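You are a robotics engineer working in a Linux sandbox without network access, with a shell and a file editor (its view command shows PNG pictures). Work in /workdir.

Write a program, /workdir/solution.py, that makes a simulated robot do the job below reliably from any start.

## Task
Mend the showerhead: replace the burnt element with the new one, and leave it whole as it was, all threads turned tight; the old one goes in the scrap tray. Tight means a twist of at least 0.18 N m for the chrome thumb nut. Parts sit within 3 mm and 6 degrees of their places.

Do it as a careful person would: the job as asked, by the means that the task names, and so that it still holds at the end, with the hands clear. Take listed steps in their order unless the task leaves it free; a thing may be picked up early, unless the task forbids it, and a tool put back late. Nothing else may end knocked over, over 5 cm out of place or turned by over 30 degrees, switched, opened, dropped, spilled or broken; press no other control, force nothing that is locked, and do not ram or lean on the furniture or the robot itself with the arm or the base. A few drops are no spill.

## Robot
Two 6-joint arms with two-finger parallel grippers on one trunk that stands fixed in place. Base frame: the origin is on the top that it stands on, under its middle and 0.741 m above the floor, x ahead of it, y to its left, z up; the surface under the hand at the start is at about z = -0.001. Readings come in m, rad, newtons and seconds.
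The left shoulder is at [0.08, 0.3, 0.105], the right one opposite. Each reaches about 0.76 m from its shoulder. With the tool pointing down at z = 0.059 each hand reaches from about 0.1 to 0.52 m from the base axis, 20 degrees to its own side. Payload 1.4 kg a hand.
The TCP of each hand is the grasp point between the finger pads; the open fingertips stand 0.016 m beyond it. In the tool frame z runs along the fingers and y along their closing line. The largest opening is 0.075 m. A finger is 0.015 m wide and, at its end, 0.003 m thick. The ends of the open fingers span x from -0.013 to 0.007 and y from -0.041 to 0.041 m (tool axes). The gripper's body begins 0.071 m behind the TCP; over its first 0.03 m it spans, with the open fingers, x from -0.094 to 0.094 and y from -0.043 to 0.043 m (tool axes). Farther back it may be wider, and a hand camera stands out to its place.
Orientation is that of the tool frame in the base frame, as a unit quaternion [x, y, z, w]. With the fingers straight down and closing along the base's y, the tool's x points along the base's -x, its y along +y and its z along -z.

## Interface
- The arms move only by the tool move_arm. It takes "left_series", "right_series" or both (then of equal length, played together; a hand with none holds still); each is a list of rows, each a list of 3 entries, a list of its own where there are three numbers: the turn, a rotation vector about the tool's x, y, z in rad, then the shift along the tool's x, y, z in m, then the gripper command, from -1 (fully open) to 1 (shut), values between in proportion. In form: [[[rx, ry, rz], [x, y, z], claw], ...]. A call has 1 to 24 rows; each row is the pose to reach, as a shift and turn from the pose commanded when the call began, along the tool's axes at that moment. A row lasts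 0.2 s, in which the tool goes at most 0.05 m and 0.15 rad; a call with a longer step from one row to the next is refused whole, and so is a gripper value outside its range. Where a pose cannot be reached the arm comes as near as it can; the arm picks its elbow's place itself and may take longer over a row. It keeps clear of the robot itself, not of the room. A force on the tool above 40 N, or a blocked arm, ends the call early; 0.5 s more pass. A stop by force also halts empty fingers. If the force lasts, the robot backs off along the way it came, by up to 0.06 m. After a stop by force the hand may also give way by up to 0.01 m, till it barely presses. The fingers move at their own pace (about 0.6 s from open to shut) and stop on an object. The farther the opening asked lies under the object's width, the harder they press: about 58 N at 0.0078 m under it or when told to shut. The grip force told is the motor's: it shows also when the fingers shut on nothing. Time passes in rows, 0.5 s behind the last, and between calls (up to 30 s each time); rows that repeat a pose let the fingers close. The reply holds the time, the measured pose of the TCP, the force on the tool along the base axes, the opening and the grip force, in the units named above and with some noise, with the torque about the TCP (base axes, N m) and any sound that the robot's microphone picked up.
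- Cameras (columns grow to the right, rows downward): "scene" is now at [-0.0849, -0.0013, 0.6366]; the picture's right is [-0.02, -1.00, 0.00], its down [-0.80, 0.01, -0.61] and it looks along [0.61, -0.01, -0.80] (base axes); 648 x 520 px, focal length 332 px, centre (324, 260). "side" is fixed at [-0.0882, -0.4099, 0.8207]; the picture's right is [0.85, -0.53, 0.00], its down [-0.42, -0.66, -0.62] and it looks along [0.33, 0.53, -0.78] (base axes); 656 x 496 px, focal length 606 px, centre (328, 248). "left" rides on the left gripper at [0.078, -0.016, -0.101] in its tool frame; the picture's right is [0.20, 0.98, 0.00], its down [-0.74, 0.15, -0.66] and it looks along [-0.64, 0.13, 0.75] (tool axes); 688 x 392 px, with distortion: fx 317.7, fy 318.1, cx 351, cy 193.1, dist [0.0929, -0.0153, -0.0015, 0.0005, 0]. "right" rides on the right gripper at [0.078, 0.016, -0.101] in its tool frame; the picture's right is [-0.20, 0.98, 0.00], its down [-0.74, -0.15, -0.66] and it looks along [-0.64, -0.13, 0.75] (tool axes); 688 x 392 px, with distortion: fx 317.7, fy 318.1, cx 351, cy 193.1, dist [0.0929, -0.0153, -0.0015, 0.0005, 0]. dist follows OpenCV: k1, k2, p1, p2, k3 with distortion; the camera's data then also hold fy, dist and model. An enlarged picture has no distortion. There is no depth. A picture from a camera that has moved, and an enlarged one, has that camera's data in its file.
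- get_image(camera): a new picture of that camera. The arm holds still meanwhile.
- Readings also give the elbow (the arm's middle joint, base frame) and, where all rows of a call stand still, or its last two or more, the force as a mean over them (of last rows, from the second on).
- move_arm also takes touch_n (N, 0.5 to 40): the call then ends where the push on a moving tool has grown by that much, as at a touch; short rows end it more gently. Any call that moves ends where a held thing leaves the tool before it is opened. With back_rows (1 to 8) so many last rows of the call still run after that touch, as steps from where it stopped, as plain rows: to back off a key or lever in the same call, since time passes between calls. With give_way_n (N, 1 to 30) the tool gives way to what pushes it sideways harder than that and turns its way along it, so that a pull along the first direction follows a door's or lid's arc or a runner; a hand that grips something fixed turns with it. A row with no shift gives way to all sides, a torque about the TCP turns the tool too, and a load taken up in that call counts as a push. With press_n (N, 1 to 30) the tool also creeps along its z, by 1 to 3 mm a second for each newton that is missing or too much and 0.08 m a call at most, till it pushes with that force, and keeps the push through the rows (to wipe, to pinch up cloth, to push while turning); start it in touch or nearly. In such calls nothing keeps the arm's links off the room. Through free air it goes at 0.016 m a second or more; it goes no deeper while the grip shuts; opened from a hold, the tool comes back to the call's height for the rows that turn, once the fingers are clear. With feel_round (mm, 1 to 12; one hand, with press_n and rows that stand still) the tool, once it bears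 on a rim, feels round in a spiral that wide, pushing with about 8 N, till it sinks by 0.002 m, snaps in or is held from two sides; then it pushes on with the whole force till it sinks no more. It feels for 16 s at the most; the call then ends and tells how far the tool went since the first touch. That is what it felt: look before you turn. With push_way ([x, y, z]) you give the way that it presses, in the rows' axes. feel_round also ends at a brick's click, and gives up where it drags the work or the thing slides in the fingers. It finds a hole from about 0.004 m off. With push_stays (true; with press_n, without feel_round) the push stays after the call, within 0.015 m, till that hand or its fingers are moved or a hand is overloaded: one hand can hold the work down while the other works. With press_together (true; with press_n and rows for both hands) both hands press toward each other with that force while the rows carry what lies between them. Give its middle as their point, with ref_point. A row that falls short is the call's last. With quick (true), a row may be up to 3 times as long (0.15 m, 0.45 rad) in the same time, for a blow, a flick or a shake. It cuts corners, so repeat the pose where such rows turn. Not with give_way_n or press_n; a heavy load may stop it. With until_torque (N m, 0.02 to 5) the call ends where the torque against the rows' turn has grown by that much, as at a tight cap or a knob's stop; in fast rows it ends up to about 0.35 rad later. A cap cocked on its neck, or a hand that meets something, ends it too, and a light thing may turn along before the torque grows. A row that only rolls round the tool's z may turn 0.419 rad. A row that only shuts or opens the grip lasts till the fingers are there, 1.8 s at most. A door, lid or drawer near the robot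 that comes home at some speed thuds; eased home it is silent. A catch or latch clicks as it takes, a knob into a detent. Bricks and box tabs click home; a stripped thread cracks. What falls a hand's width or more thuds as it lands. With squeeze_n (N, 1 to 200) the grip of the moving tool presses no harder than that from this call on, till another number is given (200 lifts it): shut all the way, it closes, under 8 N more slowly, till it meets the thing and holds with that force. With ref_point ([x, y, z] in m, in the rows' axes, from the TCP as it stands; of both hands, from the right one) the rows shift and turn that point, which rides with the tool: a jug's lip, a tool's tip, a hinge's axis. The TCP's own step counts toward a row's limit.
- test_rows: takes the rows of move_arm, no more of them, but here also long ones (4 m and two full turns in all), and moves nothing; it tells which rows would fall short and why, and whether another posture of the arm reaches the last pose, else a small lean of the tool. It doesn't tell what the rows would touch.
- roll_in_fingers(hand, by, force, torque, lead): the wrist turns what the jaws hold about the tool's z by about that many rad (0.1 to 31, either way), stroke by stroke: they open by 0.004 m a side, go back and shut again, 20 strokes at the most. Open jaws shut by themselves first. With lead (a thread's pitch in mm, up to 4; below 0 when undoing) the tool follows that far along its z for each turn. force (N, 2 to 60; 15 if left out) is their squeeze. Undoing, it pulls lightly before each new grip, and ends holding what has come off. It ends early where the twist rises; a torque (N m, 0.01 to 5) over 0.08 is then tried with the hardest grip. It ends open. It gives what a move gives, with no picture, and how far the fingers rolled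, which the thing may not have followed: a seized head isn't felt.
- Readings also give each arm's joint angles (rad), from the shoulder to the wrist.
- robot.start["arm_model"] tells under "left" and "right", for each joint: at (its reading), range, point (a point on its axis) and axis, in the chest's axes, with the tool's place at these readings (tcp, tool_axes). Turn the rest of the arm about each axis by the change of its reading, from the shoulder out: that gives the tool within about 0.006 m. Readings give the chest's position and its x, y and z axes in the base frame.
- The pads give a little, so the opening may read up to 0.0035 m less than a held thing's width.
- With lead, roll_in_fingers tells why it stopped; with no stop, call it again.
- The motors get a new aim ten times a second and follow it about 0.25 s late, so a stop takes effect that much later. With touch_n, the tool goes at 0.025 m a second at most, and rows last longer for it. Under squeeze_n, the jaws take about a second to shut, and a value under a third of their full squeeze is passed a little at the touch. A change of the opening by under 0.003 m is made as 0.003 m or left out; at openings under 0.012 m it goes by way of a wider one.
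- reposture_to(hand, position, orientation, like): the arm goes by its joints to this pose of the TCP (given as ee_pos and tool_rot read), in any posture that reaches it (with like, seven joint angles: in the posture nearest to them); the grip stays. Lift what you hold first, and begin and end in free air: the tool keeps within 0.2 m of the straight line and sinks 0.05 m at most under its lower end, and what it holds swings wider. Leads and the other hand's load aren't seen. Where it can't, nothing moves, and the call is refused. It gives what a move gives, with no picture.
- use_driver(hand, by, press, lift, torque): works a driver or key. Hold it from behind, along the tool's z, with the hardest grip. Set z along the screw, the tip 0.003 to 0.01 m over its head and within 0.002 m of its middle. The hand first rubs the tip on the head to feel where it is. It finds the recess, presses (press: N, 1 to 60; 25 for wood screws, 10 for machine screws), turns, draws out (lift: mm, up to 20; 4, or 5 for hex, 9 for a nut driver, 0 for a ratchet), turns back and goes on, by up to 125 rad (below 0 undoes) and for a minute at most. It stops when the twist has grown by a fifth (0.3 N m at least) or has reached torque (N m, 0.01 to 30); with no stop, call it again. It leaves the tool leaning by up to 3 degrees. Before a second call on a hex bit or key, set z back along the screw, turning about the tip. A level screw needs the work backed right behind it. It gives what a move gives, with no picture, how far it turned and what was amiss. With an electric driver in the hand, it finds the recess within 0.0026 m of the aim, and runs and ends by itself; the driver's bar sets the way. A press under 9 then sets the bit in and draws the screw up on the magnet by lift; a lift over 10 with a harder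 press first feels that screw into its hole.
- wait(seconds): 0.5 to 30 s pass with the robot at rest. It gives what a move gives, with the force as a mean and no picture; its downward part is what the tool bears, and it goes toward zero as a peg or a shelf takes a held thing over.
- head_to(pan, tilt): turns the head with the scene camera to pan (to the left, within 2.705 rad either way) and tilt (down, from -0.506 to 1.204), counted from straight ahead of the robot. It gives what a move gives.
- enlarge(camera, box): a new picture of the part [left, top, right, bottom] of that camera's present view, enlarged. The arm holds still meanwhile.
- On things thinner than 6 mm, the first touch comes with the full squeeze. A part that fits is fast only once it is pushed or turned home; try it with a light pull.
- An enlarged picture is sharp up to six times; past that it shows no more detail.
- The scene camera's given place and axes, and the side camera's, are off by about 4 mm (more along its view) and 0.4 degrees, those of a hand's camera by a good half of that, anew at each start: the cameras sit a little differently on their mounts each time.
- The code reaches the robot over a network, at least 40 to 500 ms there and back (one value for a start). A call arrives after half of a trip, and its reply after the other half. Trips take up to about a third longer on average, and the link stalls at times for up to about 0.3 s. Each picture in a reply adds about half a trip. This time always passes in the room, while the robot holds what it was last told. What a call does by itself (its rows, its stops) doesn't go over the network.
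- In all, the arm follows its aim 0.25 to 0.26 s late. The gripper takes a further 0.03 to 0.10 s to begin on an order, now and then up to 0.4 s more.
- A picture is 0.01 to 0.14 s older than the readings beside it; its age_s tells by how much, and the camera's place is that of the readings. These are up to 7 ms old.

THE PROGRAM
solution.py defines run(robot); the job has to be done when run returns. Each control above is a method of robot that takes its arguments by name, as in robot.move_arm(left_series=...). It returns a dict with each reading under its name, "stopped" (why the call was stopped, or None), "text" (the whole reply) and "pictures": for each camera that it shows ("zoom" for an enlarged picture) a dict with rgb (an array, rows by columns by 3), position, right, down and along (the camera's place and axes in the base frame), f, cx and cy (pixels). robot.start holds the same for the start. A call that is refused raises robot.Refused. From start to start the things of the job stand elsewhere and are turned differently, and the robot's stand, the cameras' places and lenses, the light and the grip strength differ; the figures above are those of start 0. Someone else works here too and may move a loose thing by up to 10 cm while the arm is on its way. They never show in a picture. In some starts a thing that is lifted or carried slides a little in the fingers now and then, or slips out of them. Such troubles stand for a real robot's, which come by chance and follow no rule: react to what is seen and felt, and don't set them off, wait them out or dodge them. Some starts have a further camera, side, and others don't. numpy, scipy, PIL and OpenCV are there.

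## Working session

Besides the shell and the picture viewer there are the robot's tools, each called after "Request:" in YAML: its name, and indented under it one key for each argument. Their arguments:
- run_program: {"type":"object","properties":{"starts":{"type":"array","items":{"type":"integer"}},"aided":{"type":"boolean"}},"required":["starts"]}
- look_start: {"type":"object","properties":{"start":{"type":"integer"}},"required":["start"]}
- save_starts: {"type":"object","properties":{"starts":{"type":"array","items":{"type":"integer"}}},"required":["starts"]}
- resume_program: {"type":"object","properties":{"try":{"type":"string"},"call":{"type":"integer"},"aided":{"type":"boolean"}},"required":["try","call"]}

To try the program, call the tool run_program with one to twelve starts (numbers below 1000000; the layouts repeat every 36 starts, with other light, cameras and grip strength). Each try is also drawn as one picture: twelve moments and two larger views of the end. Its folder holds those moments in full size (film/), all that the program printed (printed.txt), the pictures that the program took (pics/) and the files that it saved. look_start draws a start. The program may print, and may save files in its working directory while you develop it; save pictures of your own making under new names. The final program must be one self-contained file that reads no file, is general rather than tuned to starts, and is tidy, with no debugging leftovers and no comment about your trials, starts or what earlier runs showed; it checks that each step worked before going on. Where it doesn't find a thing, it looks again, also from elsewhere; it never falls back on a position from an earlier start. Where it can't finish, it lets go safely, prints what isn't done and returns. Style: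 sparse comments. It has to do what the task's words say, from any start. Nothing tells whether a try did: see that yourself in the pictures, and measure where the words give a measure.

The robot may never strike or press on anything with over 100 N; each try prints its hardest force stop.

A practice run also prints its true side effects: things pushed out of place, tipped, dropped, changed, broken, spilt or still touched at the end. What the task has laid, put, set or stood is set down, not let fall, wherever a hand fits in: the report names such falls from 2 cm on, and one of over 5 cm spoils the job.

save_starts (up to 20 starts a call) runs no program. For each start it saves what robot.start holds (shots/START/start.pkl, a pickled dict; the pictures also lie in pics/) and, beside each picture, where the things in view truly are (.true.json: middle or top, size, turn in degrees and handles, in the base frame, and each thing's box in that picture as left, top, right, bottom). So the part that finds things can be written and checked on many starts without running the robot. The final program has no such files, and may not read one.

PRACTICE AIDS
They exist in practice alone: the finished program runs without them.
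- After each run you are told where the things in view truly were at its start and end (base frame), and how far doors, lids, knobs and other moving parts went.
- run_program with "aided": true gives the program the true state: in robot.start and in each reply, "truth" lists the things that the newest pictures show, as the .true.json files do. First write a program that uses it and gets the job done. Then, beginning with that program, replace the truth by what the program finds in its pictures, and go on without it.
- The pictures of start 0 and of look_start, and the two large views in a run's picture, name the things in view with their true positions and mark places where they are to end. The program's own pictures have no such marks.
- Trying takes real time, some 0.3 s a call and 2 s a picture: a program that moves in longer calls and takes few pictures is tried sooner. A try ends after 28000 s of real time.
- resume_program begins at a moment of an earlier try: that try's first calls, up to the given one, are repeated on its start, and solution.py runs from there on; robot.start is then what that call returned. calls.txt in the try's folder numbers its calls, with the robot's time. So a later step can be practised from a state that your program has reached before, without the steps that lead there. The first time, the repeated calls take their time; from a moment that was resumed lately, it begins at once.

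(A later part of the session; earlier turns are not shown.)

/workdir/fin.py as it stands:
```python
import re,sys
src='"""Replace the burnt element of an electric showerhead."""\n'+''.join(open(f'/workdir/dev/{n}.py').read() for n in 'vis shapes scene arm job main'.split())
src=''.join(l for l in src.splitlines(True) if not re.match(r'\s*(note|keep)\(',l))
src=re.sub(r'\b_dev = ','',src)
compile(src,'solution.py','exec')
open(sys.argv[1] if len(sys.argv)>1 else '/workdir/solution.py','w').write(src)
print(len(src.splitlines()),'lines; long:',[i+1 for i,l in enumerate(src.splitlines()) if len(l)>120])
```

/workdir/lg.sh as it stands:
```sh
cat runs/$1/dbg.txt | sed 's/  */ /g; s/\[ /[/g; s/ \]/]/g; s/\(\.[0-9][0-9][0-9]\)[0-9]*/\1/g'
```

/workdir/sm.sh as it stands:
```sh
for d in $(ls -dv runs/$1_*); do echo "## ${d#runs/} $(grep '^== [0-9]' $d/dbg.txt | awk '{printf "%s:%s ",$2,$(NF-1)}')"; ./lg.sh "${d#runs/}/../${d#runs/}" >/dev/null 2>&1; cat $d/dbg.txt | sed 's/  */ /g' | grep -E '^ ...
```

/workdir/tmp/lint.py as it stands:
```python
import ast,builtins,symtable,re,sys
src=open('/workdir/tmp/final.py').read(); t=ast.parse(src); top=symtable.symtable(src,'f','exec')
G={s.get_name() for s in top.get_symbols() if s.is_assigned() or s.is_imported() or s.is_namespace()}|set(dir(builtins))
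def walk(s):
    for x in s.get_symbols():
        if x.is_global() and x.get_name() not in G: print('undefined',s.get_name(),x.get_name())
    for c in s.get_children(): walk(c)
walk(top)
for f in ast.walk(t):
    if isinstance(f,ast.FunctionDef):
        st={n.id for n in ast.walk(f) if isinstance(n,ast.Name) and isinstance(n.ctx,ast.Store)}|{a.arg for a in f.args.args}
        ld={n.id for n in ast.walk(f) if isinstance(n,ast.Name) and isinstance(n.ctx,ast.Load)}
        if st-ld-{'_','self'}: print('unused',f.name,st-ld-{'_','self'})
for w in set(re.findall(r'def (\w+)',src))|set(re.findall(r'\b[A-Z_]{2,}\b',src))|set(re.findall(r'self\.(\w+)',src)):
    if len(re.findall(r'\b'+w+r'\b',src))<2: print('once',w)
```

Request:
run_program:
  starts: [27,63,23,29,17,24,0,9,11,14]
  aided: true

```text
start 27: the program ran to its end; ended at 1905 s after 971 calls; force stops 0; side effects: none; picture: runs/056_start27/film.png
truly, at the start (base frame, m): shower head body middle [0.187, 0.034, 0.053], turned -88.0 degrees; pale blue spray plate middle [0.186, 0.062, 0.07], turned -88.0 degrees; new element middle [0.225, 0.278, 0.019], turned -162.0 degrees; chrome thumb nut middle [0.186, 0.062, 0.106], turned -88.0 degrees; scrap tray inside top [0.263, -0.164, 0.001], turned -106.0 degrees; shower parts tray middle [0.256, 0.307, 0.004], turned -86.0 degrees; scrap tray middle [0.263, -0.164, 0.004], turned -106.0 degrees; shower head leaflet middle [0.558, -0.022, 0.13], turned -86.0 degrees
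truly, at the end (base frame, m): shower head body middle [0.193, 0.04, 0.053], turned -85.0 degrees; pale blue spray plate middle [0.191, 0.067, 0.07], turned -71.0 degrees; new element middle [0.191, 0.068, 0.056], turned 171.0 degrees; chrome thumb nut middle [0.191, 0.068, 0.106], turned -4.0 degrees; burnt element middle [0.273, -0.164, 0.019], turned -125.0 degrees; scrap tray inside top [0.263, -0.164, 0.001], turned -106.0 degrees; shower parts tray middle [0.256, 0.307, 0.004], turned -86.0 degrees; scrap tray middle [0.263, -0.164, 0.004], turned -106.0 degrees

start 63: the program ran to its end; ended at 1518 s after 1000 calls; force stops 0; side effects: none; picture: runs/056_start63/film.png
truly, at the start (base frame, m): shower head body middle [0.187, 0.034, 0.053], turned -88.0 degrees; pale blue spray plate middle [0.186, 0.062, 0.071], turned -88.0 degrees; new element middle [0.225, 0.278, 0.02], turned -162.0 degrees; chrome thumb nut middle [0.186, 0.062, 0.107], turned -88.0 degrees; scrap tray inside top [0.263, -0.164, 0.002], turned -106.0 degrees; shower parts tray middle [0.256, 0.307, 0.004], turned -86.0 degrees; scrap tray middle [0.263, -0.164, 0.004], turned -106.0 degrees; shower head leaflet middle [0.558, -0.022, 0.13], turned -86.0 degrees
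truly, at the end (base frame, m): shower head body middle [0.192, 0.036, 0.053], turned -85.0 degrees; pale blue spray plate middle [0.189, 0.063, 0.071], turned -130.0 degrees; new element middle [0.189, 0.064, 0.056], turned 172.0 degrees; chrome thumb nut middle [0.189, 0.064, 0.107], turned -2.0 degrees; burnt element middle [0.27, -0.162, 0.02], turned -125.0 degrees; scrap tray inside top [0.263, -0.164, 0.002], turned -106.0 degrees; shower parts tray middle [0.256, 0.307, 0.004], turned -86.0 degrees; scrap tray middle [0.263, -0.164, 0.004], turned -106.0 degrees

start 23: the program ran to its end; ended at 1561 s after 1005 calls; force stops 0; side effects: none; picture: runs/056_start23/film.png
truly, at the start (base frame, m): shower head body middle [0.308, 0.079, 0.048], turned -82.0 degrees; pale blue spray plate middle [0.304, 0.107, 0.066], turned -82.0 degrees; new element middle [0.218, 0.343, 0.015], turned 71.0 degrees; chrome thumb nut middle [0.304, 0.107, 0.102], turned -82.0 degrees; scrap tray inside top [0.253, -0.144, -0.003], turned -99.0 degrees; shower parts tray middle [0.278, 0.338, -0.001], turned -89.0 degrees; scrap tray middle [0.253, -0.144, -0.001], turned -99.0 degrees; shower head leaflet middle [0.517, 0.067, 0.126], turned -93.0 degrees
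truly, at the end (base frame, m): shower head body middle [0.311, 0.079, 0.048], turned -85.0 degrees; pale blue spray plate middle [0.309, 0.107, 0.066], turned -80.0 degrees; new element middle [0.309, 0.107, 0.051], turned 26.0 degrees; chrome thumb nut middle [0.309, 0.107, 0.102], turned 3.0 degrees; burnt element middle [0.253, -0.144, 0.015], turned -121.0 degrees; scrap tray inside top [0.253, -0.144, -0.003], turned -99.0 degrees; shower parts tray middle [0.278, 0.338, -0.001], turned -89.0 degrees; scrap tray middle [0.253, -0.144, -0.001], turned -99.0 degrees

start 29: the program ran to its end; ended at 1678 s after 1026 calls; force stops 0; side effects: none; picture: runs/056_start29/film.png
truly, at the start (base frame, m): shower head body middle [0.34, -0.012, 0.055], turned -83.0 degrees; pale blue spray plate middle [0.336, 0.016, 0.073], turned -83.0 degrees; new element middle [0.251, 0.265, 0.022], turned 148.0 degrees; chrome thumb nut middle [0.336, 0.016, 0.109], turned -83.0 degrees; scrap tray inside top [0.307, -0.219, 0.004], turned -61.0 degrees; shower parts tray middle [0.292, 0.278, 0.006], turned -92.0 degrees; scrap tray middle [0.307, -0.219, 0.006], turned -61.0 degrees; shower head leaflet middle [0.553, -0.055, 0.132], turned -91.0 degrees
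truly, at the end (base frame, m): shower head body middle [0.346, -0.007, 0.055], turned -80.0 degrees; pale blue spray plate middle [0.34, 0.021, 0.073], turned -80.0 degrees; new element middle [0.341, 0.02, 0.058], turned 143.0 degrees; chrome thumb nut middle [0.341, 0.02, 0.109], turned 5.0 degrees; burnt element middle [0.29, -0.213, 0.022], turned -110.0 degrees; scrap tray inside top [0.307, -0.219, 0.004], turned -61.0 degrees; shower parts tray middle [0.293, 0.278, 0.006], turned -92.0 degrees; scrap tray middle [0.307, -0.219, 0.006], turned -61.0 degrees

start 17: the program ran to its end; ended at 1895 s after 1046 calls; force stops 0; side effects: none; picture: runs/056_start17/film.png
truly, at the start (base frame, m): shower head body middle [0.19, 0.109, 0.055], turned -117.0 degrees; pale blue spray plate middle [0.202, 0.134, 0.072], turned -117.0 degrees; new element middle [0.235, 0.349, 0.021], turned -21.0 degrees; chrome thumb nut middle [0.202, 0.134, 0.108], turned -117.0 degrees; scrap tray inside top [0.241, -0.115, 0.003], turned -53.0 degrees; shower parts tray middle [0.256, 0.376, 0.006], turned -90.0 degrees; scrap tray middle [0.241, -0.115, 0.006], turned -53.0 degrees; shower head leaflet middle [0.527, 0.027, 0.132], turned -103.0 degrees
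truly, at the end (base frame, m): shower head body middle [0.201, 0.107, 0.055], turned -117.0 degrees; pale blue spray plate middle [0.213, 0.132, 0.072], turned -141.0 degrees; new element middle [0.214, 0.132, 0.057], turned -97.0 degrees; chrome thumb nut middle [0.214, 0.132, 0.108], turned -36.0 degrees; burnt element middle [0.255, -0.113, 0.021], turned -120.0 degrees; scrap tray inside top [0.241, -0.115, 0.003], turned -53.0 degrees; shower parts tray middle [0.256, 0.376, 0.006], turned -90.0 degrees; scrap tray middle [0.241, -0.115, 0.006], turned -53.0 degrees

start 24: the program ran to its end; ended at 2000 s after 1163 calls; force stops 0; side effects: none; picture: runs/056_start24/film.png
truly, at the start (base frame, m): shower head body middle [0.31, -0.21, 0.047], turned -80.0 degrees; pale blue spray plate middle [0.305, -0.183, 0.064], turned -80.0 degrees; new element middle [0.209, 0.05, 0.013], turned 37.0 degrees; chrome thumb nut middle [0.305, -0.183, 0.1], turned -80.0 degrees; scrap tray inside top [0.263, -0.432, -0.005], turned -110.0 degrees; shower head leaflet middle [0.552, -0.21, 0.124], turned -88.0 degrees; scrap tray middle [0.263, -0.432, -0.002], turned -110.0 degrees; shower parts tray middle [0.188, 0.107, -0.002], turned -80.0 degrees
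truly, at the end (base frame, m): shower head body middle [0.305, -0.21, 0.047], turned -87.0 degrees; pale blue spray plate middle [0.303, -0.182, 0.064], turned -109.0 degrees; chrome thumb nut middle [0.303, -0.182, 0.1], turned -42.0 degrees; burnt element middle [0.263, -0.433, 0.013], turned -169.0 degrees; scrap tray inside top [0.263, -0.432, -0.005], turned -110.0 degrees; scrap tray middle [0.263, -0.432, -0.002], turned -110.0 degrees

start 0: the program ran to its end; ended at 1651 s after 1025 calls; force stops 0; side effects: none; picture: runs/056_start0/film.png
truly, at the start (base frame, m): shower head body middle [0.362, 0.005, 0.055], turned -84.0 degrees; pale blue spray plate middle [0.359, 0.033, 0.072], turned -84.0 degrees; new element middle [0.283, 0.291, 0.021], turned -150.0 degrees; chrome thumb nut middle [0.359, 0.033, 0.108], turned -84.0 degrees; scrap tray inside top [0.274, -0.229, 0.003], turned -88.0 degrees; shower parts tray middle [0.307, 0.287, 0.006], turned -122.0 degrees; scrap tray middle [0.274, -0.229, 0.006], turned -88.0 degrees; shower head leaflet middle [0.569, 0.057, 0.132], turned -98.0 degrees
truly, at the end (base frame, m): shower head body middle [0.367, 0.006, 0.055], turned -85.0 degrees; pale blue spray plate middle [0.364, 0.034, 0.072], turned -79.0 degrees; new element middle [0.365, 0.034, 0.058], turned -145.0 degrees; chrome thumb nut middle [0.365, 0.034, 0.108], turned -11.0 degrees; burnt element middle [0.279, -0.231, 0.021], turned -117.0 degrees; scrap tray inside top [0.274, -0.229, 0.003], turned -88.0 degrees; shower parts tray middle [0.307, 0.287, 0.006], turned -122.0 degrees; scrap tray middle [0.274, -0.229, 0.006], turned -88.0 degrees

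start 9: the program ran to its end; ended at 1528 s after 985 calls; force stops 0; side effects: none; picture: runs/056_start9/film.png
truly, at the start (base frame, m): shower head body middle [0.245, -0.011, 0.05], turned -102.0 degrees; pale blue spray plate middle [0.251, 0.016, 0.067], turned -102.0 degrees; new element middle [0.239, 0.282, 0.016], turned 56.0 degrees; chrome thumb nut middle [0.251, 0.016, 0.103], turned -102.0 degrees; scrap tray inside top [0.238, -0.226, -0.002], turned -114.0 degrees; shower parts tray middle [0.302, 0.234, 0.001], turned -103.0 degrees; scrap tray middle [0.238, -0.226, 0.001], turned -114.0 degrees; shower head leaflet middle [0.575, 0.053, 0.127], turned -88.0 degrees
truly, at the end (base frame, m): shower head body middle [0.254, -0.008, 0.05], turned -97.0 degrees; pale blue spray plate middle [0.257, 0.019, 0.067], turned -129.0 degrees; new element middle [0.257, 0.019, 0.053], turned 16.0 degrees; chrome thumb nut middle [0.257, 0.019, 0.103], turned -20.0 degrees; burnt element middle [0.273, -0.22, 0.016], turned -139.0 degrees; scrap tray inside top [0.238, -0.226, -0.002], turned -114.0 degrees; scrap tray middle [0.238, -0.226, 0.001], turned -114.0 degrees; shower parts tray middle [0.302, 0.234, 0.001], turned -103.0 degrees

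start 11: the program ran to its end; ended at 1711 s after 1098 calls; force stops 0; side effects: none; picture: runs/056_start11/film.png
truly, at the start (base frame, m): shower head body middle [0.31, -0.061, 0.05], turned -66.0 degrees; pale blue spray plate middle [0.298, -0.036, 0.067], turned -66.0 degrees; new element middle [0.252, 0.171, 0.016], turned 68.0 degrees; chrome thumb nut middle [0.298, -0.036, 0.103], turned -66.0 degrees; scrap tray inside top [0.313, -0.308, -0.002], turned -88.0 degrees; scrap tray middle [0.313, -0.308, 0.001], turned -88.0 degrees; shower parts tray middle [0.287, 0.205, 0.001], turned -83.0 degrees; shower head leaflet middle [0.56, -0.008, 0.127], turned -95.0 degrees
truly, at the end (base frame, m): shower head body middle [0.323, -0.057, 0.05], turned -67.0 degrees; pale blue spray plate middle [0.312, -0.03, 0.067], turned -23.0 degrees; chrome thumb nut middle [0.312, -0.031, 0.103], turned -66.0 degrees; burnt element middle [0.301, -0.324, 0.016], turned -152.0 degrees; scrap tray inside top [0.313, -0.308, -0.002], turned -88.0 degrees; scrap tray middle [0.313, -0.308, 0.001], turned -88.0 degrees; shower parts tray middle [0.287, 0.205, 0.001], turned -83.0 degrees

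start 14: the program ran to its end; ended at 1875 s after 1036 calls; force stops 0; side effects: none; picture: runs/056_start14/film.png
truly, at the start (base frame, m): shower head body middle [0.252, -0.063, 0.054], turned -128.0 degrees; pale blue spray plate middle [0.269, -0.041, 0.071], turned -128.0 degrees; new element middle [0.253, 0.229, 0.02], turned 168.0 degrees; chrome thumb nut middle [0.269, -0.041, 0.107], turned -128.0 degrees; scrap tray inside top [0.322, -0.288, 0.002], turned -67.0 degrees; scrap tray middle [0.322, -0.288, 0.005], turned -67.0 degrees; shower parts tray middle [0.319, 0.204, 0.005], turned -105.0 degrees; shower head leaflet middle [0.58, 0.007, 0.131], turned -92.0 degrees
truly, at the end (base frame, m): shower head body middle [0.264, -0.058, 0.054], turned -128.0 degrees; pale blue spray plate middle [0.281, -0.037, 0.071], turned -129.0 degrees; new element middle [0.281, -0.036, 0.057], turned 123.0 degrees; chrome thumb nut middle [0.281, -0.036, 0.107], turned -144.0 degrees; burnt element middle [0.326, -0.288, 0.02], turned -155.0 degrees; scrap tray inside top [0.322, -0.288, 0.002], turned -67.0 degrees; scrap tray middle [0.322, -0.288, 0.005], turned -67.0 degrees; shower parts tray middle [0.319, 0.204, 0.005], turned -105.0 degrees
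```

```bash
cd /workdir && ./sm.sh 056 150 | grep -v -e '^stance \[' -e 'torque grew' -e "MOVED virtual" | uniq -c | sed 's/^ *1 //' | tr '\n' ';' | sed 's/##/\n##/g; s/stance //g'
```

```text
## 056_start0 0:0 1:68 2:70 3:79 4:88 5:282 6:323 7:360 8:464 9:558 10:631 11:698 12:1009 13:1023 ;      3 room True;MOVED 758 chrome thumb nut [0.351, 0.222, 0.012] [0.412, 0.28, 0.012] 0;room True;== DONE 1025;
## 056_start9 0:0 1:69 2:71 3:80 4:89 5:294 6:336 7:368 8:472 9:555 10:616 11:680 12:970 13:983 ;room True;slack 0.35;room True;slack 0.7;room True;slack 1;room True;slack 0.35;room True;slack 0.7;room True;slack 1;room True;slack 0.35;room True;slack 0.7;room True;slack 1;room True;slack 0.35;room True;slack 0.7;room True;slack 1;== DONE 985;
## 056_start11 0:0 1:68 2:70 3:79 4:108 5:294 6:339 7:376 8:479 9:582 10:645 11:756 12:1060 13:1096 ;      2 room True;MOVED 498 grey heating chamber [0.353, 0.217, 0.019] [0.273, 0.254, 0.019] 0;MOVED 691 pale blue spray plate [0.369, 0.407, 0.021] [0.41, 0.437, 0.021] 0;STOP 691 stopped in row 10 (left hand): the held thing left the tool [0.3658, 0.4203, 0.1859] [0.1879, -0.5324, 0.1859];TROUBLE 691 put_on Stopped('stopped in row 10 (left hand): the held thing left the tool';      2 room True;MOVED 1088 shower head body [0.303, -0.06, 0.05] [0.323, -0.057, 0.05] 0;== DONE 1098;
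## 056_start14 0:0 1:67 2:69 3:90 4:131 5:318 6:359 7:391 8:490 9:572 10:639 11:712 12:996 13:1034 ;      4 room True;== DONE 1036;
## 056_start17 0:0 1:63 2:65 3:82 4:119 5:313 6:355 7:390 8:492 9:577 10:636 11:716 12:1007 13:1044 ;      4 room True;== DONE 1046;
## 056_start23 0:0 1:74 2:76 3:85 4:94 5:291 6:331 7:363 8:477 9:570 10:634 11:696 12:989 13:1003 ;room True;slack 0.35;room True;slack 0.7;room True;slack 1;room True;slack 0.35;room True;slack 0.7;room True;slack 1;room True;slack 0.35;room True;slack 0.7;room True;slack 1;room True;slack 0.35;room True;slack 0.7;room True;slack 1;== DONE 1005;
## 056_start24 0:0 1:73 2:75 3:155 4:183 5:400 6:442 7:474 8:582 9:663 10:728 11:794 12:1120 13:1135 ;MOVED 92 shower head body [0.308, -0.211, 0.058] [0.259, -0.095, 0.057] 1;room True;slack 0.35;room True;slack 0.7;room True;slack 1;room True;slack 0.35;room True;slack 0.7;room True;slack 1;room True;slack 0.35;room True;slack 0.7;room True;slack 1;room True;slack 0.35;room True;slack 0.7;room True;slack 1;MOVED 1150 shower head body [0.262, -0.093, 0.058] [0.307, -0.21, 0.064] 1;== DONE 1163;
## 056_start27 0:0 1:70 2:72 3:81 4:90 5:284 6:323 7:356 8:457 9:550 10:612 11:683 12:955 13:969 ;room False;slack 0.35;room True;room False;slack 0.35;room True;MOVED 622 pale blue spray plate [0.365, 0.123, 0.024] [0.334, 0.028, 0.024] 0;      2 room True;== DONE 971;
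## 056_start29 0:0 1:67 2:69 3:78 4:87 5:291 6:341 7:373 8:490 9:575 10:635 11:697 12:1010 13:1024 ;room True;slack 0.35;room True;slack 0.7;room True;slack 1;room True;slack 0.35;room True;slack 0.7;room True;slack 1;room True;slack 0.35;room True;slack 0.7;room True;slack 1;room True;slack 0.35;room True;slack 0.7;room True;slack 1;== DONE 1026;
## 056_start63 0:0 1:69 2:71 3:80 4:89 5:290 6:329 7:362 8:471 9:565 10:638 11:698 12:984 13:998 ;room False;slack 0.35;room True;slack 0.7;room True;slack 1;room False;slack 0.35;room True;slack 0.7;room True;slack 1;room True;slack 0.35;room True;slack 0.7;room True;slack 1;room True;slack 0.35;room True;slack 0.7;room True;slack 1;== DONE 1000;
```

```bash
cd /workdir && python fin.py && cp solution.py tmp/final.py && python tmp/lint.py; rm -rf dev_old8; cp -r dev dev_old8; grep -n '#' solution.py | head -20; grep -nE 'note\(|keep\(|tr\(|open\(|TRUTH|truth' solution.py
```

```text
1718 lines; long: []
unused edges {'eye', 'axis', 'spacing'}
unused tumbled {'score'}
unused search {'score'}
once run
once DIST_C
once INTER_AREA
once TCP
747:    # Moving about
791:    # Finding things
1075:    # Handling parts
1209:    # Steadying the head
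1372:    # The nut
1439:    # The steps
431:        reply = getattr(self.robot, name)(**arguments)
433:        self.heard += str(reply.get('heard', ''))
1677:                seen.append(str(trouble))
```

Request:
run_program:
  starts: [110,111,112,113,114,115,116,117,118,119,120,121]

```text
start 110: the program ran to its end; ended at 1342 s after 893 calls; force stops 0; side effects: none; picture: runs/057_start110/film.png
truly, at the start (base frame, m): shower head body middle [0.286, -0.009, 0.048], turned -176.0 degrees; pale blue spray plate middle [0.314, -0.007, 0.066], turned -176.0 degrees; new element middle [0.266, 0.202, 0.015], turned -54.0 degrees; chrome thumb nut middle [0.314, -0.007, 0.102], turned -176.0 degrees; scrap tray inside top [0.251, -0.176, -0.003], turned -109.0 degrees; shower parts tray middle [0.331, 0.185, -0.001], turned -98.0 degrees; scrap tray middle [0.251, -0.176, -0.001], turned -109.0 degrees; shower head leaflet middle [0.558, -0.019, 0.126], turned -95.0 degrees
truly, at the end (base frame, m): shower head body middle [0.295, -0.011, 0.048], turned -177.0 degrees; pale blue spray plate middle [0.323, -0.01, 0.066], turned -178.0 degrees; new element middle [0.323, -0.01, 0.051], turned -112.0 degrees; chrome thumb nut middle [0.323, -0.01, 0.102], turned -94.0 degrees; burnt element middle [0.272, -0.164, 0.015], turned -126.0 degrees; scrap tray inside top [0.251, -0.176, -0.003], turned -109.0 degrees; scrap tray middle [0.251, -0.176, -0.001], turned -109.0 degrees; shower parts tray middle [0.331, 0.185, -0.001], turned -98.0 degrees
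The showerhead is mended; its thumb nut was tightened with 0.35 N m.

start 111: the program ran to its end; ended at 1596 s after 863 calls; force stops 0; side effects: none; picture: runs/057_start111/film.png
truly, at the start (base frame, m): shower head body middle [0.21, 0.023, 0.051], turned -69.0 degrees; pale blue spray plate middle [0.199, 0.049, 0.069], turned -69.0 degrees; new element middle [0.233, 0.213, 0.018], turned -177.0 degrees; chrome thumb nut middle [0.199, 0.049, 0.105], turned -69.0 degrees; scrap tray inside top [0.319, -0.184, 0.0], turned -72.0 degrees; shower parts tray middle [0.3, 0.245, 0.002], turned -85.0 degrees; scrap tray middle [0.319, -0.184, 0.002], turned -72.0 degrees; shower head leaflet middle [0.559, 0.066, 0.128], turned -85.0 degrees
truly, at the end (base frame, m): shower head body middle [0.214, 0.02, 0.051], turned -69.0 degrees; pale blue spray plate middle [0.203, 0.047, 0.069], turned -69.0 degrees; new element middle [0.204, 0.047, 0.054], turned -156.0 degrees; chrome thumb nut middle [0.204, 0.047, 0.105], turned -80.0 degrees; burnt element middle [0.315, -0.188, 0.018], turned -136.0 degrees; scrap tray inside top [0.319, -0.184, 0.0], turned -72.0 degrees; shower parts tray middle [0.3, 0.245, 0.002], turned -85.0 degrees; scrap tray middle [0.319, -0.184, 0.002], turned -72.0 degrees
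The showerhead is mended; its thumb nut was tightened with 0.35 N m.

start 112: the program ran to its end; ended at 1619 s after 970 calls; force stops 0; side effects: none; picture: runs/057_start112/film.png
truly, at the start (base frame, m): shower head body middle [0.322, -0.084, 0.047], turned -135.0 degrees; pale blue spray plate middle [0.342, -0.065, 0.065], turned -135.0 degrees; new element middle [0.237, 0.163, 0.014], turned 62.0 degrees; chrome thumb nut middle [0.342, -0.065, 0.101], turned -135.0 degrees; scrap tray inside top [0.274, -0.292, -0.004], turned -96.0 degrees; scrap tray middle [0.274, -0.292, -0.002], turned -96.0 degrees; shower parts tray middle [0.277, 0.16, -0.002], turned -97.0 degrees; shower head leaflet middle [0.571, -0.001, 0.124], turned -82.0 degrees
truly, at the end (base frame, m): shower head body middle [0.332, -0.084, 0.047], turned -135.0 degrees; pale blue spray plate middle [0.351, -0.064, 0.065], turned -134.0 degrees; new element middle [0.352, -0.064, 0.05], turned 44.0 degrees; chrome thumb nut middle [0.352, -0.064, 0.101], turned -71.0 degrees; burnt element middle [0.277, -0.292, 0.014], turned -155.0 degrees; scrap tray inside top [0.274, -0.292, -0.004], turned -96.0 degrees; scrap tray middle [0.274, -0.292, -0.002], turned -96.0 degrees; shower parts tray middle [0.277, 0.16, -0.002], turned -97.0 degrees
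The showerhead is mended; its thumb nut was tightened with 0.38 N m.

start 113: the program ran to its end; ended at 1656 s after 860 calls; force stops 0; side effects: none; picture: runs/057_start113/film.png
truly, at the start (base frame, m): shower head body middle [0.218, -0.036, 0.053], turned -87.0 degrees; pale blue spray plate middle [0.217, -0.008, 0.07], turned -87.0 degrees; new element middle [0.257, 0.18, 0.019], turned 15.0 degrees; chrome thumb nut middle [0.217, -0.008, 0.106], turned -87.0 degrees; scrap tray inside top [0.242, -0.269, 0.001], turned -82.0 degrees; shower parts tray middle [0.28, 0.209, 0.004], turned -112.0 degrees; scrap tray middle [0.242, -0.269, 0.004], turned -82.0 degrees; shower head leaflet middle [0.559, -0.023, 0.13], turned -87.0 degrees
truly, at the end (base frame, m): shower head body middle [0.225, -0.036, 0.053], turned -90.0 degrees; pale blue spray plate middle [0.224, -0.008, 0.07], turned -81.0 degrees; new element middle [0.225, -0.008, 0.055], turned 50.0 degrees; chrome thumb nut middle [0.225, -0.008, 0.106], turned -1.0 degrees; burnt element middle [0.285, -0.265, 0.019], turned -147.0 degrees; scrap tray inside top [0.242, -0.269, 0.001], turned -82.0 degrees; scrap tray middle [0.242, -0.269, 0.004], turned -82.0 degrees; shower parts tray middle [0.28, 0.209, 0.004], turned -112.0 degrees
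The showerhead is mended; its thumb nut was tightened with 0.37 N m.

start 114: the program ran to its end; ended at 1301 s after 835 calls; force stops 0; side effects: none; picture: runs/057_start114/film.png
truly, at the start (base frame, m): shower head body middle [0.273, -0.012, 0.054], turned -106.0 degrees; pale blue spray plate middle [0.281, 0.015, 0.071], turned -106.0 degrees; new element middle [0.281, 0.213, 0.02], turned 70.0 degrees; chrome thumb nut middle [0.281, 0.015, 0.107], turned -106.0 degrees; scrap tray inside top [0.312, -0.269, 0.002], turned -58.0 degrees; scrap tray middle [0.312, -0.269, 0.005], turned -58.0 degrees; shower parts tray middle [0.302, 0.242, 0.005], turned -107.0 degrees; shower head leaflet middle [0.582, 0.006, 0.131], turned -86.0 degrees
truly, at the end (base frame, m): shower head body middle [0.273, -0.009, 0.054], turned -112.0 degrees; pale blue spray plate middle [0.284, 0.016, 0.071], turned -114.0 degrees; new element middle [0.284, 0.016, 0.057], turned 73.0 degrees; chrome thumb nut middle [0.284, 0.016, 0.107], turned -33.0 degrees; burnt element middle [0.304, -0.269, 0.02], turned -152.0 degrees; scrap tray inside top [0.312, -0.269, 0.002], turned -58.0 degrees; shower parts tray middle [0.302, 0.242, 0.005], turned -107.0 degrees; scrap tray middle [0.312, -0.269, 0.005], turned -58.0 degrees
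The showerhead is mended; its thumb nut was tightened with 0.37 N m.

start 115: the program ran to its end; ended at 1595 s after 913 calls; force stops 0; side effects: none; picture: runs/057_start115/film.png
truly, at the start (base frame, m): shower head body middle [0.362, -0.043, 0.055], turned -112.0 degrees; pale blue spray plate middle [0.372, -0.017, 0.073], turned -112.0 degrees; new element middle [0.251, 0.174, 0.022], turned 136.0 degrees; chrome thumb nut middle [0.372, -0.017, 0.109], turned -112.0 degrees; scrap tray inside top [0.233, -0.258, 0.004], turned -99.0 degrees; shower parts tray middle [0.285, 0.215, 0.006], turned -89.0 degrees; scrap tray middle [0.233, -0.258, 0.006], turned -99.0 degrees; shower head leaflet middle [0.575, 0.043, 0.132], turned -92.0 degrees
truly, at the end (base frame, m): shower head body middle [0.373, -0.043, 0.055], turned -108.0 degrees; pale blue spray plate middle [0.381, -0.017, 0.073], turned -116.0 degrees; new element middle [0.382, -0.017, 0.058], turned 146.0 degrees; chrome thumb nut middle [0.382, -0.017, 0.109], turned -40.0 degrees; burnt element middle [0.252, -0.279, 0.022], turned 174.0 degrees; scrap tray inside top [0.233, -0.258, 0.004], turned -99.0 degrees; scrap tray middle [0.233, -0.258, 0.006], turned -99.0 degrees; shower parts tray middle [0.285, 0.215, 0.006], turned -89.0 degrees
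The showerhead is mended; its thumb nut was tightened with 0.37 N m.

start 116: the program ran to its end; ended at 1574 s after 879 calls; force stops 0; side effects: none; picture: runs/057_start116/film.png
truly, at the start (base frame, m): shower head body middle [0.309, -0.024, 0.055], turned -39.0 degrees; pale blue spray plate middle [0.287, -0.006, 0.073], turned -39.0 degrees; new element middle [0.262, 0.218, 0.022], turned -125.0 degrees; chrome thumb nut middle [0.287, -0.006, 0.109], turned -39.0 degrees; scrap tray inside top [0.314, -0.246, 0.004], turned -107.0 degrees; scrap tray middle [0.314, -0.246, 0.006], turned -107.0 degrees; shower parts tray middle [0.271, 0.276, 0.006], turned -87.0 degrees; shower head leaflet middle [0.576, 0.118, 0.132], turned -81.0 degrees
truly, at the end (base frame, m): shower head body middle [0.325, -0.017, 0.055], turned -40.0 degrees; pale blue spray plate middle [0.303, 0.002, 0.073], turned -39.0 degrees; new element middle [0.303, 0.001, 0.058], turned -59.0 degrees; chrome thumb nut middle [0.303, 0.001, 0.109], turned -51.0 degrees; burnt element middle [0.354, -0.257, 0.022], turned -148.0 degrees; scrap tray inside top [0.314, -0.246, 0.004], turned -107.0 degrees; shower parts tray middle [0.271, 0.276, 0.006], turned -87.0 degrees; scrap tray middle [0.314, -0.246, 0.006], turned -107.0 degrees
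The showerhead is mended; its thumb nut was tightened with 0.36 N m.

start 117: the program ran to its end; ended at 1400 s after 819 calls; force stops 0; side effects: none; picture: runs/057_start117/film.png
truly, at the start (base frame, m): shower head body middle [0.245, -0.011, 0.05], turned -102.0 degrees; pale blue spray plate middle [0.251, 0.016, 0.067], turned -102.0 degrees; new element middle [0.239, 0.282, 0.016], turned 56.0 degrees; chrome thumb nut middle [0.251, 0.016, 0.103], turned -102.0 degrees; scrap tray inside top [0.238, -0.226, -0.002], turned -114.0 degrees; shower parts tray middle [0.302, 0.234, 0.001], turned -103.0 degrees; scrap tray middle [0.238, -0.226, 0.001], turned -114.0 degrees; shower head leaflet middle [0.575, 0.053, 0.127], turned -88.0 degrees
truly, at the end (base frame, m): shower head body middle [0.253, -0.01, 0.05], turned -100.0 degrees; pale blue spray plate middle [0.258, 0.017, 0.067], turned -108.0 degrees; new element middle [0.258, 0.017, 0.053], turned 14.0 degrees; chrome thumb nut middle [0.258, 0.017, 0.103], turned -21.0 degrees; burnt element middle [0.269, -0.218, 0.016], turned -137.0 degrees; scrap tray inside top [0.238, -0.226, -0.002], turned -114.0 degrees; scrap tray middle [0.238, -0.226, 0.001], turned -114.0 degrees; shower parts tray middle [0.302, 0.234, 0.001], turned -103.0 degrees
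The showerhead is mended; its thumb nut was tightened with 0.32 N m.

start 118: the program ran to its end; ended at 1254 s after 821 calls; force stops 0; side effects: none; picture: runs/057_start118/film.png
truly, at the start (base frame, m): shower head body middle [0.319, 0.07, 0.053], turned -120.0 degrees; pale blue spray plate middle [0.333, 0.095, 0.07], turned -120.0 degrees; new element middle [0.229, 0.32, 0.019], turned -166.0 degrees; chrome thumb nut middle [0.333, 0.095, 0.106], turned -120.0 degrees; scrap tray inside top [0.244, -0.21, 0.001], turned -95.0 degrees; shower parts tray middle [0.291, 0.297, 0.004], turned -92.0 degrees; scrap tray middle [0.244, -0.21, 0.004], turned -95.0 degrees; shower head leaflet middle [0.525, 0.078, 0.13], turned -92.0 degrees
truly, at the end (base frame, m): shower head body middle [0.33, 0.069, 0.053], turned -119.0 degrees; pale blue spray plate middle [0.344, 0.094, 0.07], turned -118.0 degrees; new element middle [0.344, 0.094, 0.056], turned 129.0 degrees; chrome thumb nut middle [0.344, 0.094, 0.106], turned -38.0 degrees; burnt element middle [0.268, -0.211, 0.019], turned -164.0 degrees; scrap tray inside top [0.244, -0.21, 0.001], turned -95.0 degrees; shower parts tray middle [0.291, 0.297, 0.004], turned -92.0 degrees; scrap tray middle [0.244, -0.21, 0.004], turned -95.0 degrees
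The showerhead is mended; its thumb nut was tightened with 0.40 N m.

start 119: the program ran to its end; ended at 1702 s after 890 calls; force stops 0; side effects: none; picture: runs/057_start119/film.png
truly, at the start (base frame, m): shower head body middle [0.31, -0.061, 0.053], turned -66.0 degrees; pale blue spray plate middle [0.298, -0.036, 0.07], turned -66.0 degrees; new element middle [0.252, 0.171, 0.019], turned 68.0 degrees; chrome thumb nut middle [0.298, -0.036, 0.106], turned -66.0 degrees; scrap tray inside top [0.313, -0.308, 0.001], turned -88.0 degrees; scrap tray middle [0.313, -0.308, 0.004], turned -88.0 degrees; shower parts tray middle [0.287, 0.205, 0.004], turned -83.0 degrees; shower head leaflet middle [0.56, -0.008, 0.13], turned -95.0 degrees
truly, at the end (base frame, m): shower head body middle [0.324, -0.059, 0.053], turned -66.0 degrees; pale blue spray plate middle [0.313, -0.034, 0.07], turned -67.0 degrees; new element middle [0.313, -0.034, 0.055], turned 107.0 degrees; chrome thumb nut middle [0.313, -0.034, 0.106], turned -71.0 degrees; burnt element middle [0.311, -0.323, 0.019], turned -149.0 degrees; scrap tray inside top [0.313, -0.308, 0.001], turned -88.0 degrees; scrap tray middle [0.313, -0.308, 0.004], turned -88.0 degrees; shower parts tray middle [0.287, 0.205, 0.004], turned -83.0 degrees
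The showerhead is mended; its thumb nut was tightened with 0.35 N m.

start 120: the program ran to its end; ended at 1507 s after 857 calls; force stops 0; side effects: none; picture: runs/057_start120/film.png
truly, at the start (base frame, m): shower head body middle [0.335, 0.043, 0.053], turned -82.0 degrees; pale blue spray plate middle [0.331, 0.071, 0.071], turned -82.0 degrees; new element middle [0.241, 0.265, 0.02], turned 89.0 degrees; chrome thumb nut middle [0.331, 0.071, 0.107], turned -82.0 degrees; scrap tray inside top [0.276, -0.207, 0.002], turned -97.0 degrees; shower parts tray middle [0.28, 0.27, 0.004], turned -93.0 degrees; scrap tray middle [0.276, -0.207, 0.004], turned -97.0 degrees; shower head leaflet middle [0.587, 0.156, 0.13], turned -90.0 degrees
truly, at the end (base frame, m): shower head body middle [0.345, 0.05, 0.053], turned -83.0 degrees; pale blue spray plate middle [0.342, 0.078, 0.071], turned -77.0 degrees; new element middle [0.342, 0.078, 0.056], turned 74.0 degrees; chrome thumb nut middle [0.342, 0.078, 0.107], turned 4.0 degrees; burnt element middle [0.283, -0.211, 0.02], turned -119.0 degrees; scrap tray inside top [0.276, -0.207, 0.002], turned -97.0 degrees; shower parts tray middle [0.28, 0.27, 0.004], turned -93.0 degrees; scrap tray middle [0.276, -0.207, 0.004], turned -97.0 degrees
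The showerhead is mended; its thumb nut was tightened with 0.34 N m.

start 121: the program ran to its end; ended at 1363 s after 864 calls; force stops 0; side effects: none; picture: runs/057_start121/film.png
truly, at the start (base frame, m): shower head body middle [0.305, 0.09, 0.046], turned -71.0 degrees; pale blue spray plate middle [0.296, 0.117, 0.064], turned -71.0 degrees; new element middle [0.247, 0.39, 0.013], turned 99.0 degrees; chrome thumb nut middle [0.296, 0.117, 0.1], turned -71.0 degrees; scrap tray inside top [0.288, -0.125, -0.005], turned -100.0 degrees; shower parts tray middle [0.311, 0.375, -0.003], turned -89.0 degrees; scrap tray middle [0.288, -0.125, -0.003], turned -100.0 degrees; shower head leaflet middle [0.542, 0.046, 0.123], turned -87.0 degrees
truly, at the end (base frame, m): shower head body middle [0.316, 0.093, 0.046], turned -72.0 degrees; pale blue spray plate middle [0.307, 0.119, 0.064], turned -79.0 degrees; new element middle [0.307, 0.12, 0.049], turned 71.0 degrees; chrome thumb nut middle [0.307, 0.12, 0.1], turned 15.0 degrees; burnt element middle [0.245, -0.133, 0.013], turned -115.0 degrees; scrap tray inside top [0.288, -0.125, -0.005], turned -100.0 degrees; shower parts tray middle [0.311, 0.375, -0.003], turned -89.0 degrees; scrap tray middle [0.288, -0.125, -0.003], turned -100.0 degrees
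The showerhead is mended; its thumb nut was tightened with 0.36 N m.
```

```bash
cd /workdir; cmp solution.py tmp/final.py && echo same; ls runs/057_start116; head -3 runs/057_start116/calls.txt; grep -hvE '^[0-9]+ [0-9.]+ s [a-z_]+$' runs/057_*/calls.txt | head
```

```text
same
calls.txt
film
film.png
pics
printed.txt
solution.py
1 1.2 s head_to
2 2.6 s reposture_to
3 3.8 s move_arm
```

View /workdir/runs/057_start116/film.png

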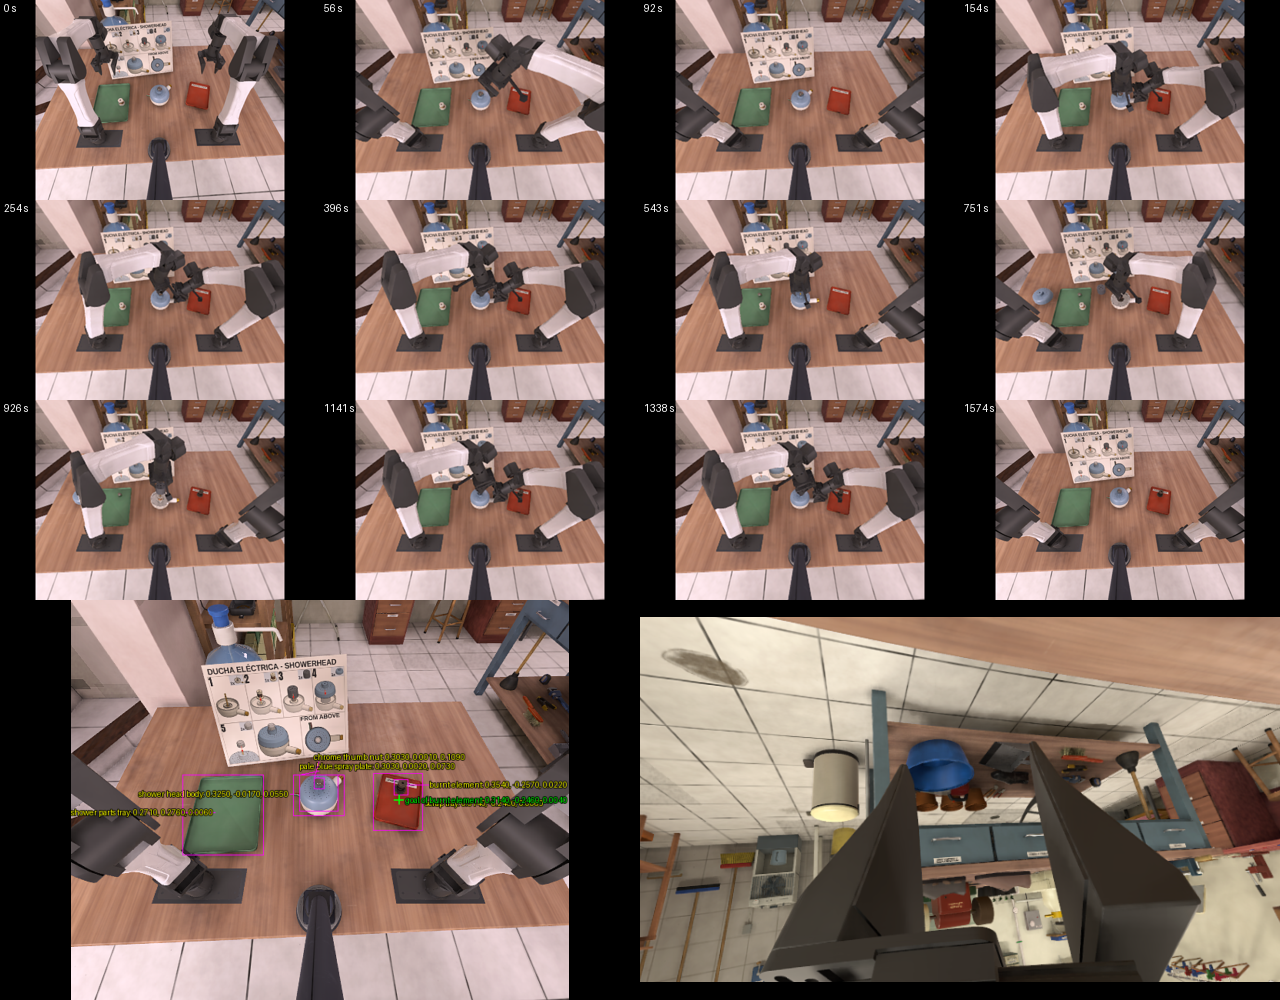

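```bash
cd /workdir && sed -n 1,150p solution.py; cat dev/scene.py
```

```text
"""Replace the burnt element of an electric showerhead."""
import contextlib
import functools
import itertools

import cv2
import numpy as np
from scipy.optimize import least_squares
from scipy.spatial.transform import Rotation as Rot

UP = np.array([0.0, 0.0, 1.0])
MM = 1e-3


def unit(v):
    return v / np.linalg.norm(v, axis=-1, keepdims=True)


def turn(v):
    return Rot.from_rotvec(v).as_matrix()


def level(angle):
    return np.array([np.cos(angle), np.sin(angle), 0.0])


def apart(a, b):
    return np.linalg.norm((a - b)[..., :2], axis=-1)


def wrap(angle):
    return (angle + np.pi) % (2 * np.pi) - np.pi


def best_first(fits):
    return sorted(fits, key=lambda fit: -fit[-1])


class Shape:
    """Solid of revolution. An outline lists (radius, height, crease shows) in mm, anticlockwise."""

    CELL = 0.2 * MM

    def __init__(self, *outlines):
        self.outlines = [np.array(o, float) * [MM, MM, 1] for o in outlines]
        self.corners = np.vstack(self.outlines)[:, :2]
        self.radius, self.height = self.corners.max(0)
        solid = np.zeros((int(self.height / self.CELL) + 8, int(self.radius / self.CELL) + 4), np.uint8)
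        for o in self.outlines:
            cv2.fillPoly(solid, [np.round(o[:, :2] / self.CELL + [0, 3]).astype(np.int32)], 1)
        self.solid = cv2.erode(solid, np.ones((5, 5), np.uint8))
        beneath = np.maximum.accumulate(np.pad(solid, (0, 100))[::-1])[::-1]
        self.clearance = cv2.distanceTransform(1 - beneath, cv2.DIST_C, 3) * self.CELL

    def lookup(self, grid, offsets):
        row = (offsets[..., 2] / self.CELL + 3.5).clip(0, grid.shape[0] - 1)
        column = (np.hypot(offsets[..., 0], offsets[..., 1]) / self.CELL + 0.5).clip(0, grid.shape[1] - 1)
        return grid[row.astype(int), column.astype(int)]

    def gap(self, offsets):
        """How near points, given from the foot, come to the upright shape or to the space beneath it."""
        return self.lookup(self.clearance, offsets).min()

    def depth(self, height, axis):
        """How far the leaning shape reaches below the point at this height on its axis."""
        return ((self.corners - [0, height]) @ [np.hypot(*axis[:2]), -axis[2]]).max()

    def spot(self, foot, axis):
        """The point under the leaning shape's middle, at the height of its lowest edge."""
        return foot + self.height / 2 * axis - self.depth(self.height / 2, axis) * UP

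    def edges(self, eye, foot, axis, spacing):
        """Points and tangents of the contours and creases seen from eye."""
        ez = (eye - foot) @ axis
        ex = eye - foot - ez * axis
        rho = np.linalg.norm(ex)
        points, tangents = [], []
        for o in self.outlines:
            side = np.roll(o[:, :2], -1, 0) - o[:, :2]
            gain = side[:, 1] * rho
            bias = -side[:, 1] * o[:, 0] - side[:, 0] * (ez - o[:, 1])
            for i, (r, h, crease) in enumerate(o):
                if crease < 0:
                    continue
                if r > 0:
                    phi = np.linspace(-np.pi, np.pi, int(2 * np.pi * r / spacing) + 8, endpoint=False)
                    before, after = (gain[k] * np.cos(phi) + bias[k] > 0 for k in (i - 1, i))
                    convex = side[i - 1, 0] * side[i, 1] > side[i - 1, 1] * side[i, 0]
                    phi = phi[(before != after) & convex | before & after & (crease > 0)]
                    points.append(np.c_[r * np.cos(phi), r * np.sin(phi), np.full(len(phi), h)])
                    tangents.append(np.c_[-np.sin(phi), np.cos(phi), 0 * phi])
                if abs(bias[i]) < abs(gain[i]) and r + side[i, 0] / 2 > 0:
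                    n = int(np.hypot(*side[i]) / spacing) + 1
                    rh = o[i, :2] + np.outer((np.arange(n) + 0.5) / n, side[i])
                    c = -bias[i] / gain[i]
                    for s in (np.sqrt(1 - c * c), -np.sqrt(1 - c * c)):
                        spread = np.array([[c, s, 0], [0, 0, 1]])
                        points.append(rh @ spread)
                        tangents.append(np.tile(unit(side[i]) @ spread, (n, 1)))
        points, tangents = np.vstack(points), np.vstack(tangents)
        ray = unit([rho, 0, ez] - points)
        share = np.cumsum(np.linalg.norm(np.cross(tangents, ray), axis=1))
        keep = np.diff(np.floor(share), prepend=0) > 0
        points, tangents, ray = points[keep], tangents[keep], ray[keep]
        way = np.linspace(0.06, 1, 50) ** 2 * np.hypot(2 * self.radius, self.height)
        seen = ~self.lookup(self.solid, points[:, None] + ray[:, None] * way[:, None]).any(1)
        frame = np.array([ex / rho, np.cross(axis, ex / rho), axis])
        return foot + points[seen] @ frame, tangents[seen] @ frame


class Fingertips:
    """Outline of the open fingers as the hand's camera sees it, in the tool frame."""

    height = 0.0
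    CORNERS = np.array([(-17.8, 37.5, 0), (-4.55, 37.5, 14.86), (6.3, 37.5, 14.86), (6.3, 40.2, 14.86),
                        (6.3, 42.15, 4)]) * MM

    def edges(self, eye, foot, axis, spacing):
        points, tangents = [], []
        for corners in (self.CORNERS, self.CORNERS * [1, -1, 1]):
            for a, b, n in zip(corners, corners[1:], (14, 8, 4, 14)):
                points.append(a + np.outer((np.arange(n) + 0.5) / n, b - a))
                tangents.append(np.tile(unit(b - a), (n, 1)))
        return foot + np.vstack(points), np.vstack(tangents)


def camera_pose(picture):
    axes = Rot.from_matrix([picture['right'], picture['down'], picture['along']]).as_matrix()
    return np.array(picture['position'], float), axes


class View:
    """An undistorted picture, with its camera's pose corrected by a turn and a shift."""

    def __init__(self, picture, spin=np.eye(3), shift=np.zeros(3)):
        self.rgb = np.ascontiguousarray(picture['rgb'])
        eye, axes = camera_pose(picture)
        self.eye, self.axes = spin @ eye + shift, axes @ spin.T
        self.f = picture['f']
        self.centre = np.array([picture['cx'], picture['cy']]) - 0.5
        self.size = np.array(self.rgb.shape[1::-1])
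        tone = np.log(cv2.GaussianBlur(self.rgb.astype(np.float32), (0, 0), 0.8) + 40)
        self.tone = tone @ np.float32([[0.33, 1, -0.6], [0.34, 0, 1.2], [0.33, -1, -0.6]])

    def pixels(self, points):
        y = (np.asarray(points) - self.eye) @ self.axes.T
        return self.f * y[..., :2] / np.maximum(y[..., 2:], 1e-3) + self.centre

    def rays(self, pixels):
        xy = (np.asarray(pixels, float) - self.centre) / self.f


class Plan:
    """The table from above, made from one view."""

    CELL = 3 * MM

    def __init__(self, view, z):
        x, y = np.mgrid[0.03:0.62:self.CELL, -0.58:0.68:self.CELL]
        self.points = np.dstack([x, y, np.full_like(x, z)])
        pixels = view.pixels(self.points + 6 * MM * UP)
        self.seen = view.inside(pixels)
        rgb = cv2.remap(view.rgb, pixels.astype(np.float32), None, cv2.INTER_LINEAR)
        hue = -np.diff(np.log(cv2.GaussianBlur(rgb.astype(np.float32), (0, 0), 0.8) + 20))
        samples = hue[self.seen & (x < 0.45) & (y > -0.15) & (y < 0.55)][::20]
        votes = self.alike(samples, samples[:, None])
        self.table = np.median(samples[votes[votes.sum(1).argmax()]], 0)
        self.hue = (hue - self.table) * self.seen[..., None]

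    @staticmethod
    def alike(hues, hue):
        return np.linalg.norm(hues - hue, axis=-1) < 0.06 + 0.2 * np.linalg.norm(hue, axis=-1)

    @staticmethod
    def beyond(offsets, size, yaw):
        """Distance outside a rectangle, negative inside."""
        return (abs(offsets[..., :2] @ turn(yaw * UP)[:2, :2]) - np.divide(size, 2)).max(-1)

    def tray(self, size, redder):
        """Middle, yaw and size of the rectangle that is redder (1) or greener (-1) than the table, or None."""
        tint = (redder * self.hue[..., 0]).clip(-0.05, 0.5)
        n = int((np.hypot(*size) / 2 + 0.03) / self.CELL)
        offsets = np.dstack(np.mgrid[-n:n + 1, -n:n + 1]) * self.CELL
        found = []
        for yaw in np.radians(np.arange(-90, 90, 2)):
            out = self.beyond(offsets, size, yaw)
            inner, outer = abs(out + 0.01) < 0.01, abs(out - 0.01) < 0.01
            contrast = cv2.filter2D(tint, -1, inner / inner.sum() - outer / outer.sum())
            found.append((contrast.max(), self.points.reshape(-1, 3)[contrast.argmax()], yaw))
        contrast, middle, yaw = max(found, key=lambda f: f[0])
        fill = np.median(tint[self.beyond(self.points - middle, size, yaw) < 0])
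        return (middle, yaw, size) if max(0.07, 0.5 * fill) < contrast < 1.5 * fill else None

    def room(self, trays, vacated=False):
        """For each cell, how far the bare, flat surface reaches round it, and that surface's point."""
        hue = self.hue + self.table
        bare = self.alike(hue, self.table) | vacated
        points = self.points.copy()
        for middle, yaw, size in filter(None, trays):
            out = self.beyond(points - middle, size, yaw)
            floor = out < -10 * MM
            bare = bare & (out > 3 * MM) | floor & self.alike(hue, np.median(hue[floor], 0))
            points[floor] += TRAY_FLOOR * UP
        bare = cv2.medianBlur(np.pad(bare & self.seen, 3).astype(np.uint8), 5)
        return cv2.distanceTransform(bare, cv2.DIST_L2, 5)[3:-3, 3:-3] * self.CELL, points


def pipe_yaw(view, foot):
    """Direction of the pale pipe on the body, and how well its outline fits."""
    root, angles = foot + PIPE_HEIGHT * UP, np.radians(np.arange(-180, 180, 3))
    blue = np.log(cv2.GaussianBlur(view.rgb[..., 2].astype(np.float32), (0, 0), 2) + 20)

    def strip(angle, side):
        line = root + np.outer(np.arange(70, 96, 3) * MM, level(angle)) + side * level(angle + np.pi / 2)
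        return cv2.remap(blue, view.pixels(line[None]).astype(np.float32), None, cv2.INTER_LINEAR,
                         borderMode=cv2.BORDER_REPLICATE)

    pale = np.array([np.mean(strip(a, 0) - np.maximum(strip(a, 0.02), strip(a, -0.02))) for a in angles])
    peaks = np.flatnonzero((pale >= np.roll(pale, 1)) & (pale >= np.roll(pale, -1)))
    found = []
    for i in peaks[np.argsort(-pale[peaks])[:3]]:
        start, axis, score = view.fit(PIPE, root + 0.07 * level(angles[i]), level(angles[i]), 3 * MM, 0.04, 10)
        middle = view.on_level(view.pixels(start + 0.02 * axis), root[2]) - foot
        found.append((np.arctan2(middle[1], middle[0]), score + 0.5 * min(pale[i], 0.4)))
    return max(found, key=lambda f: f[1])
```

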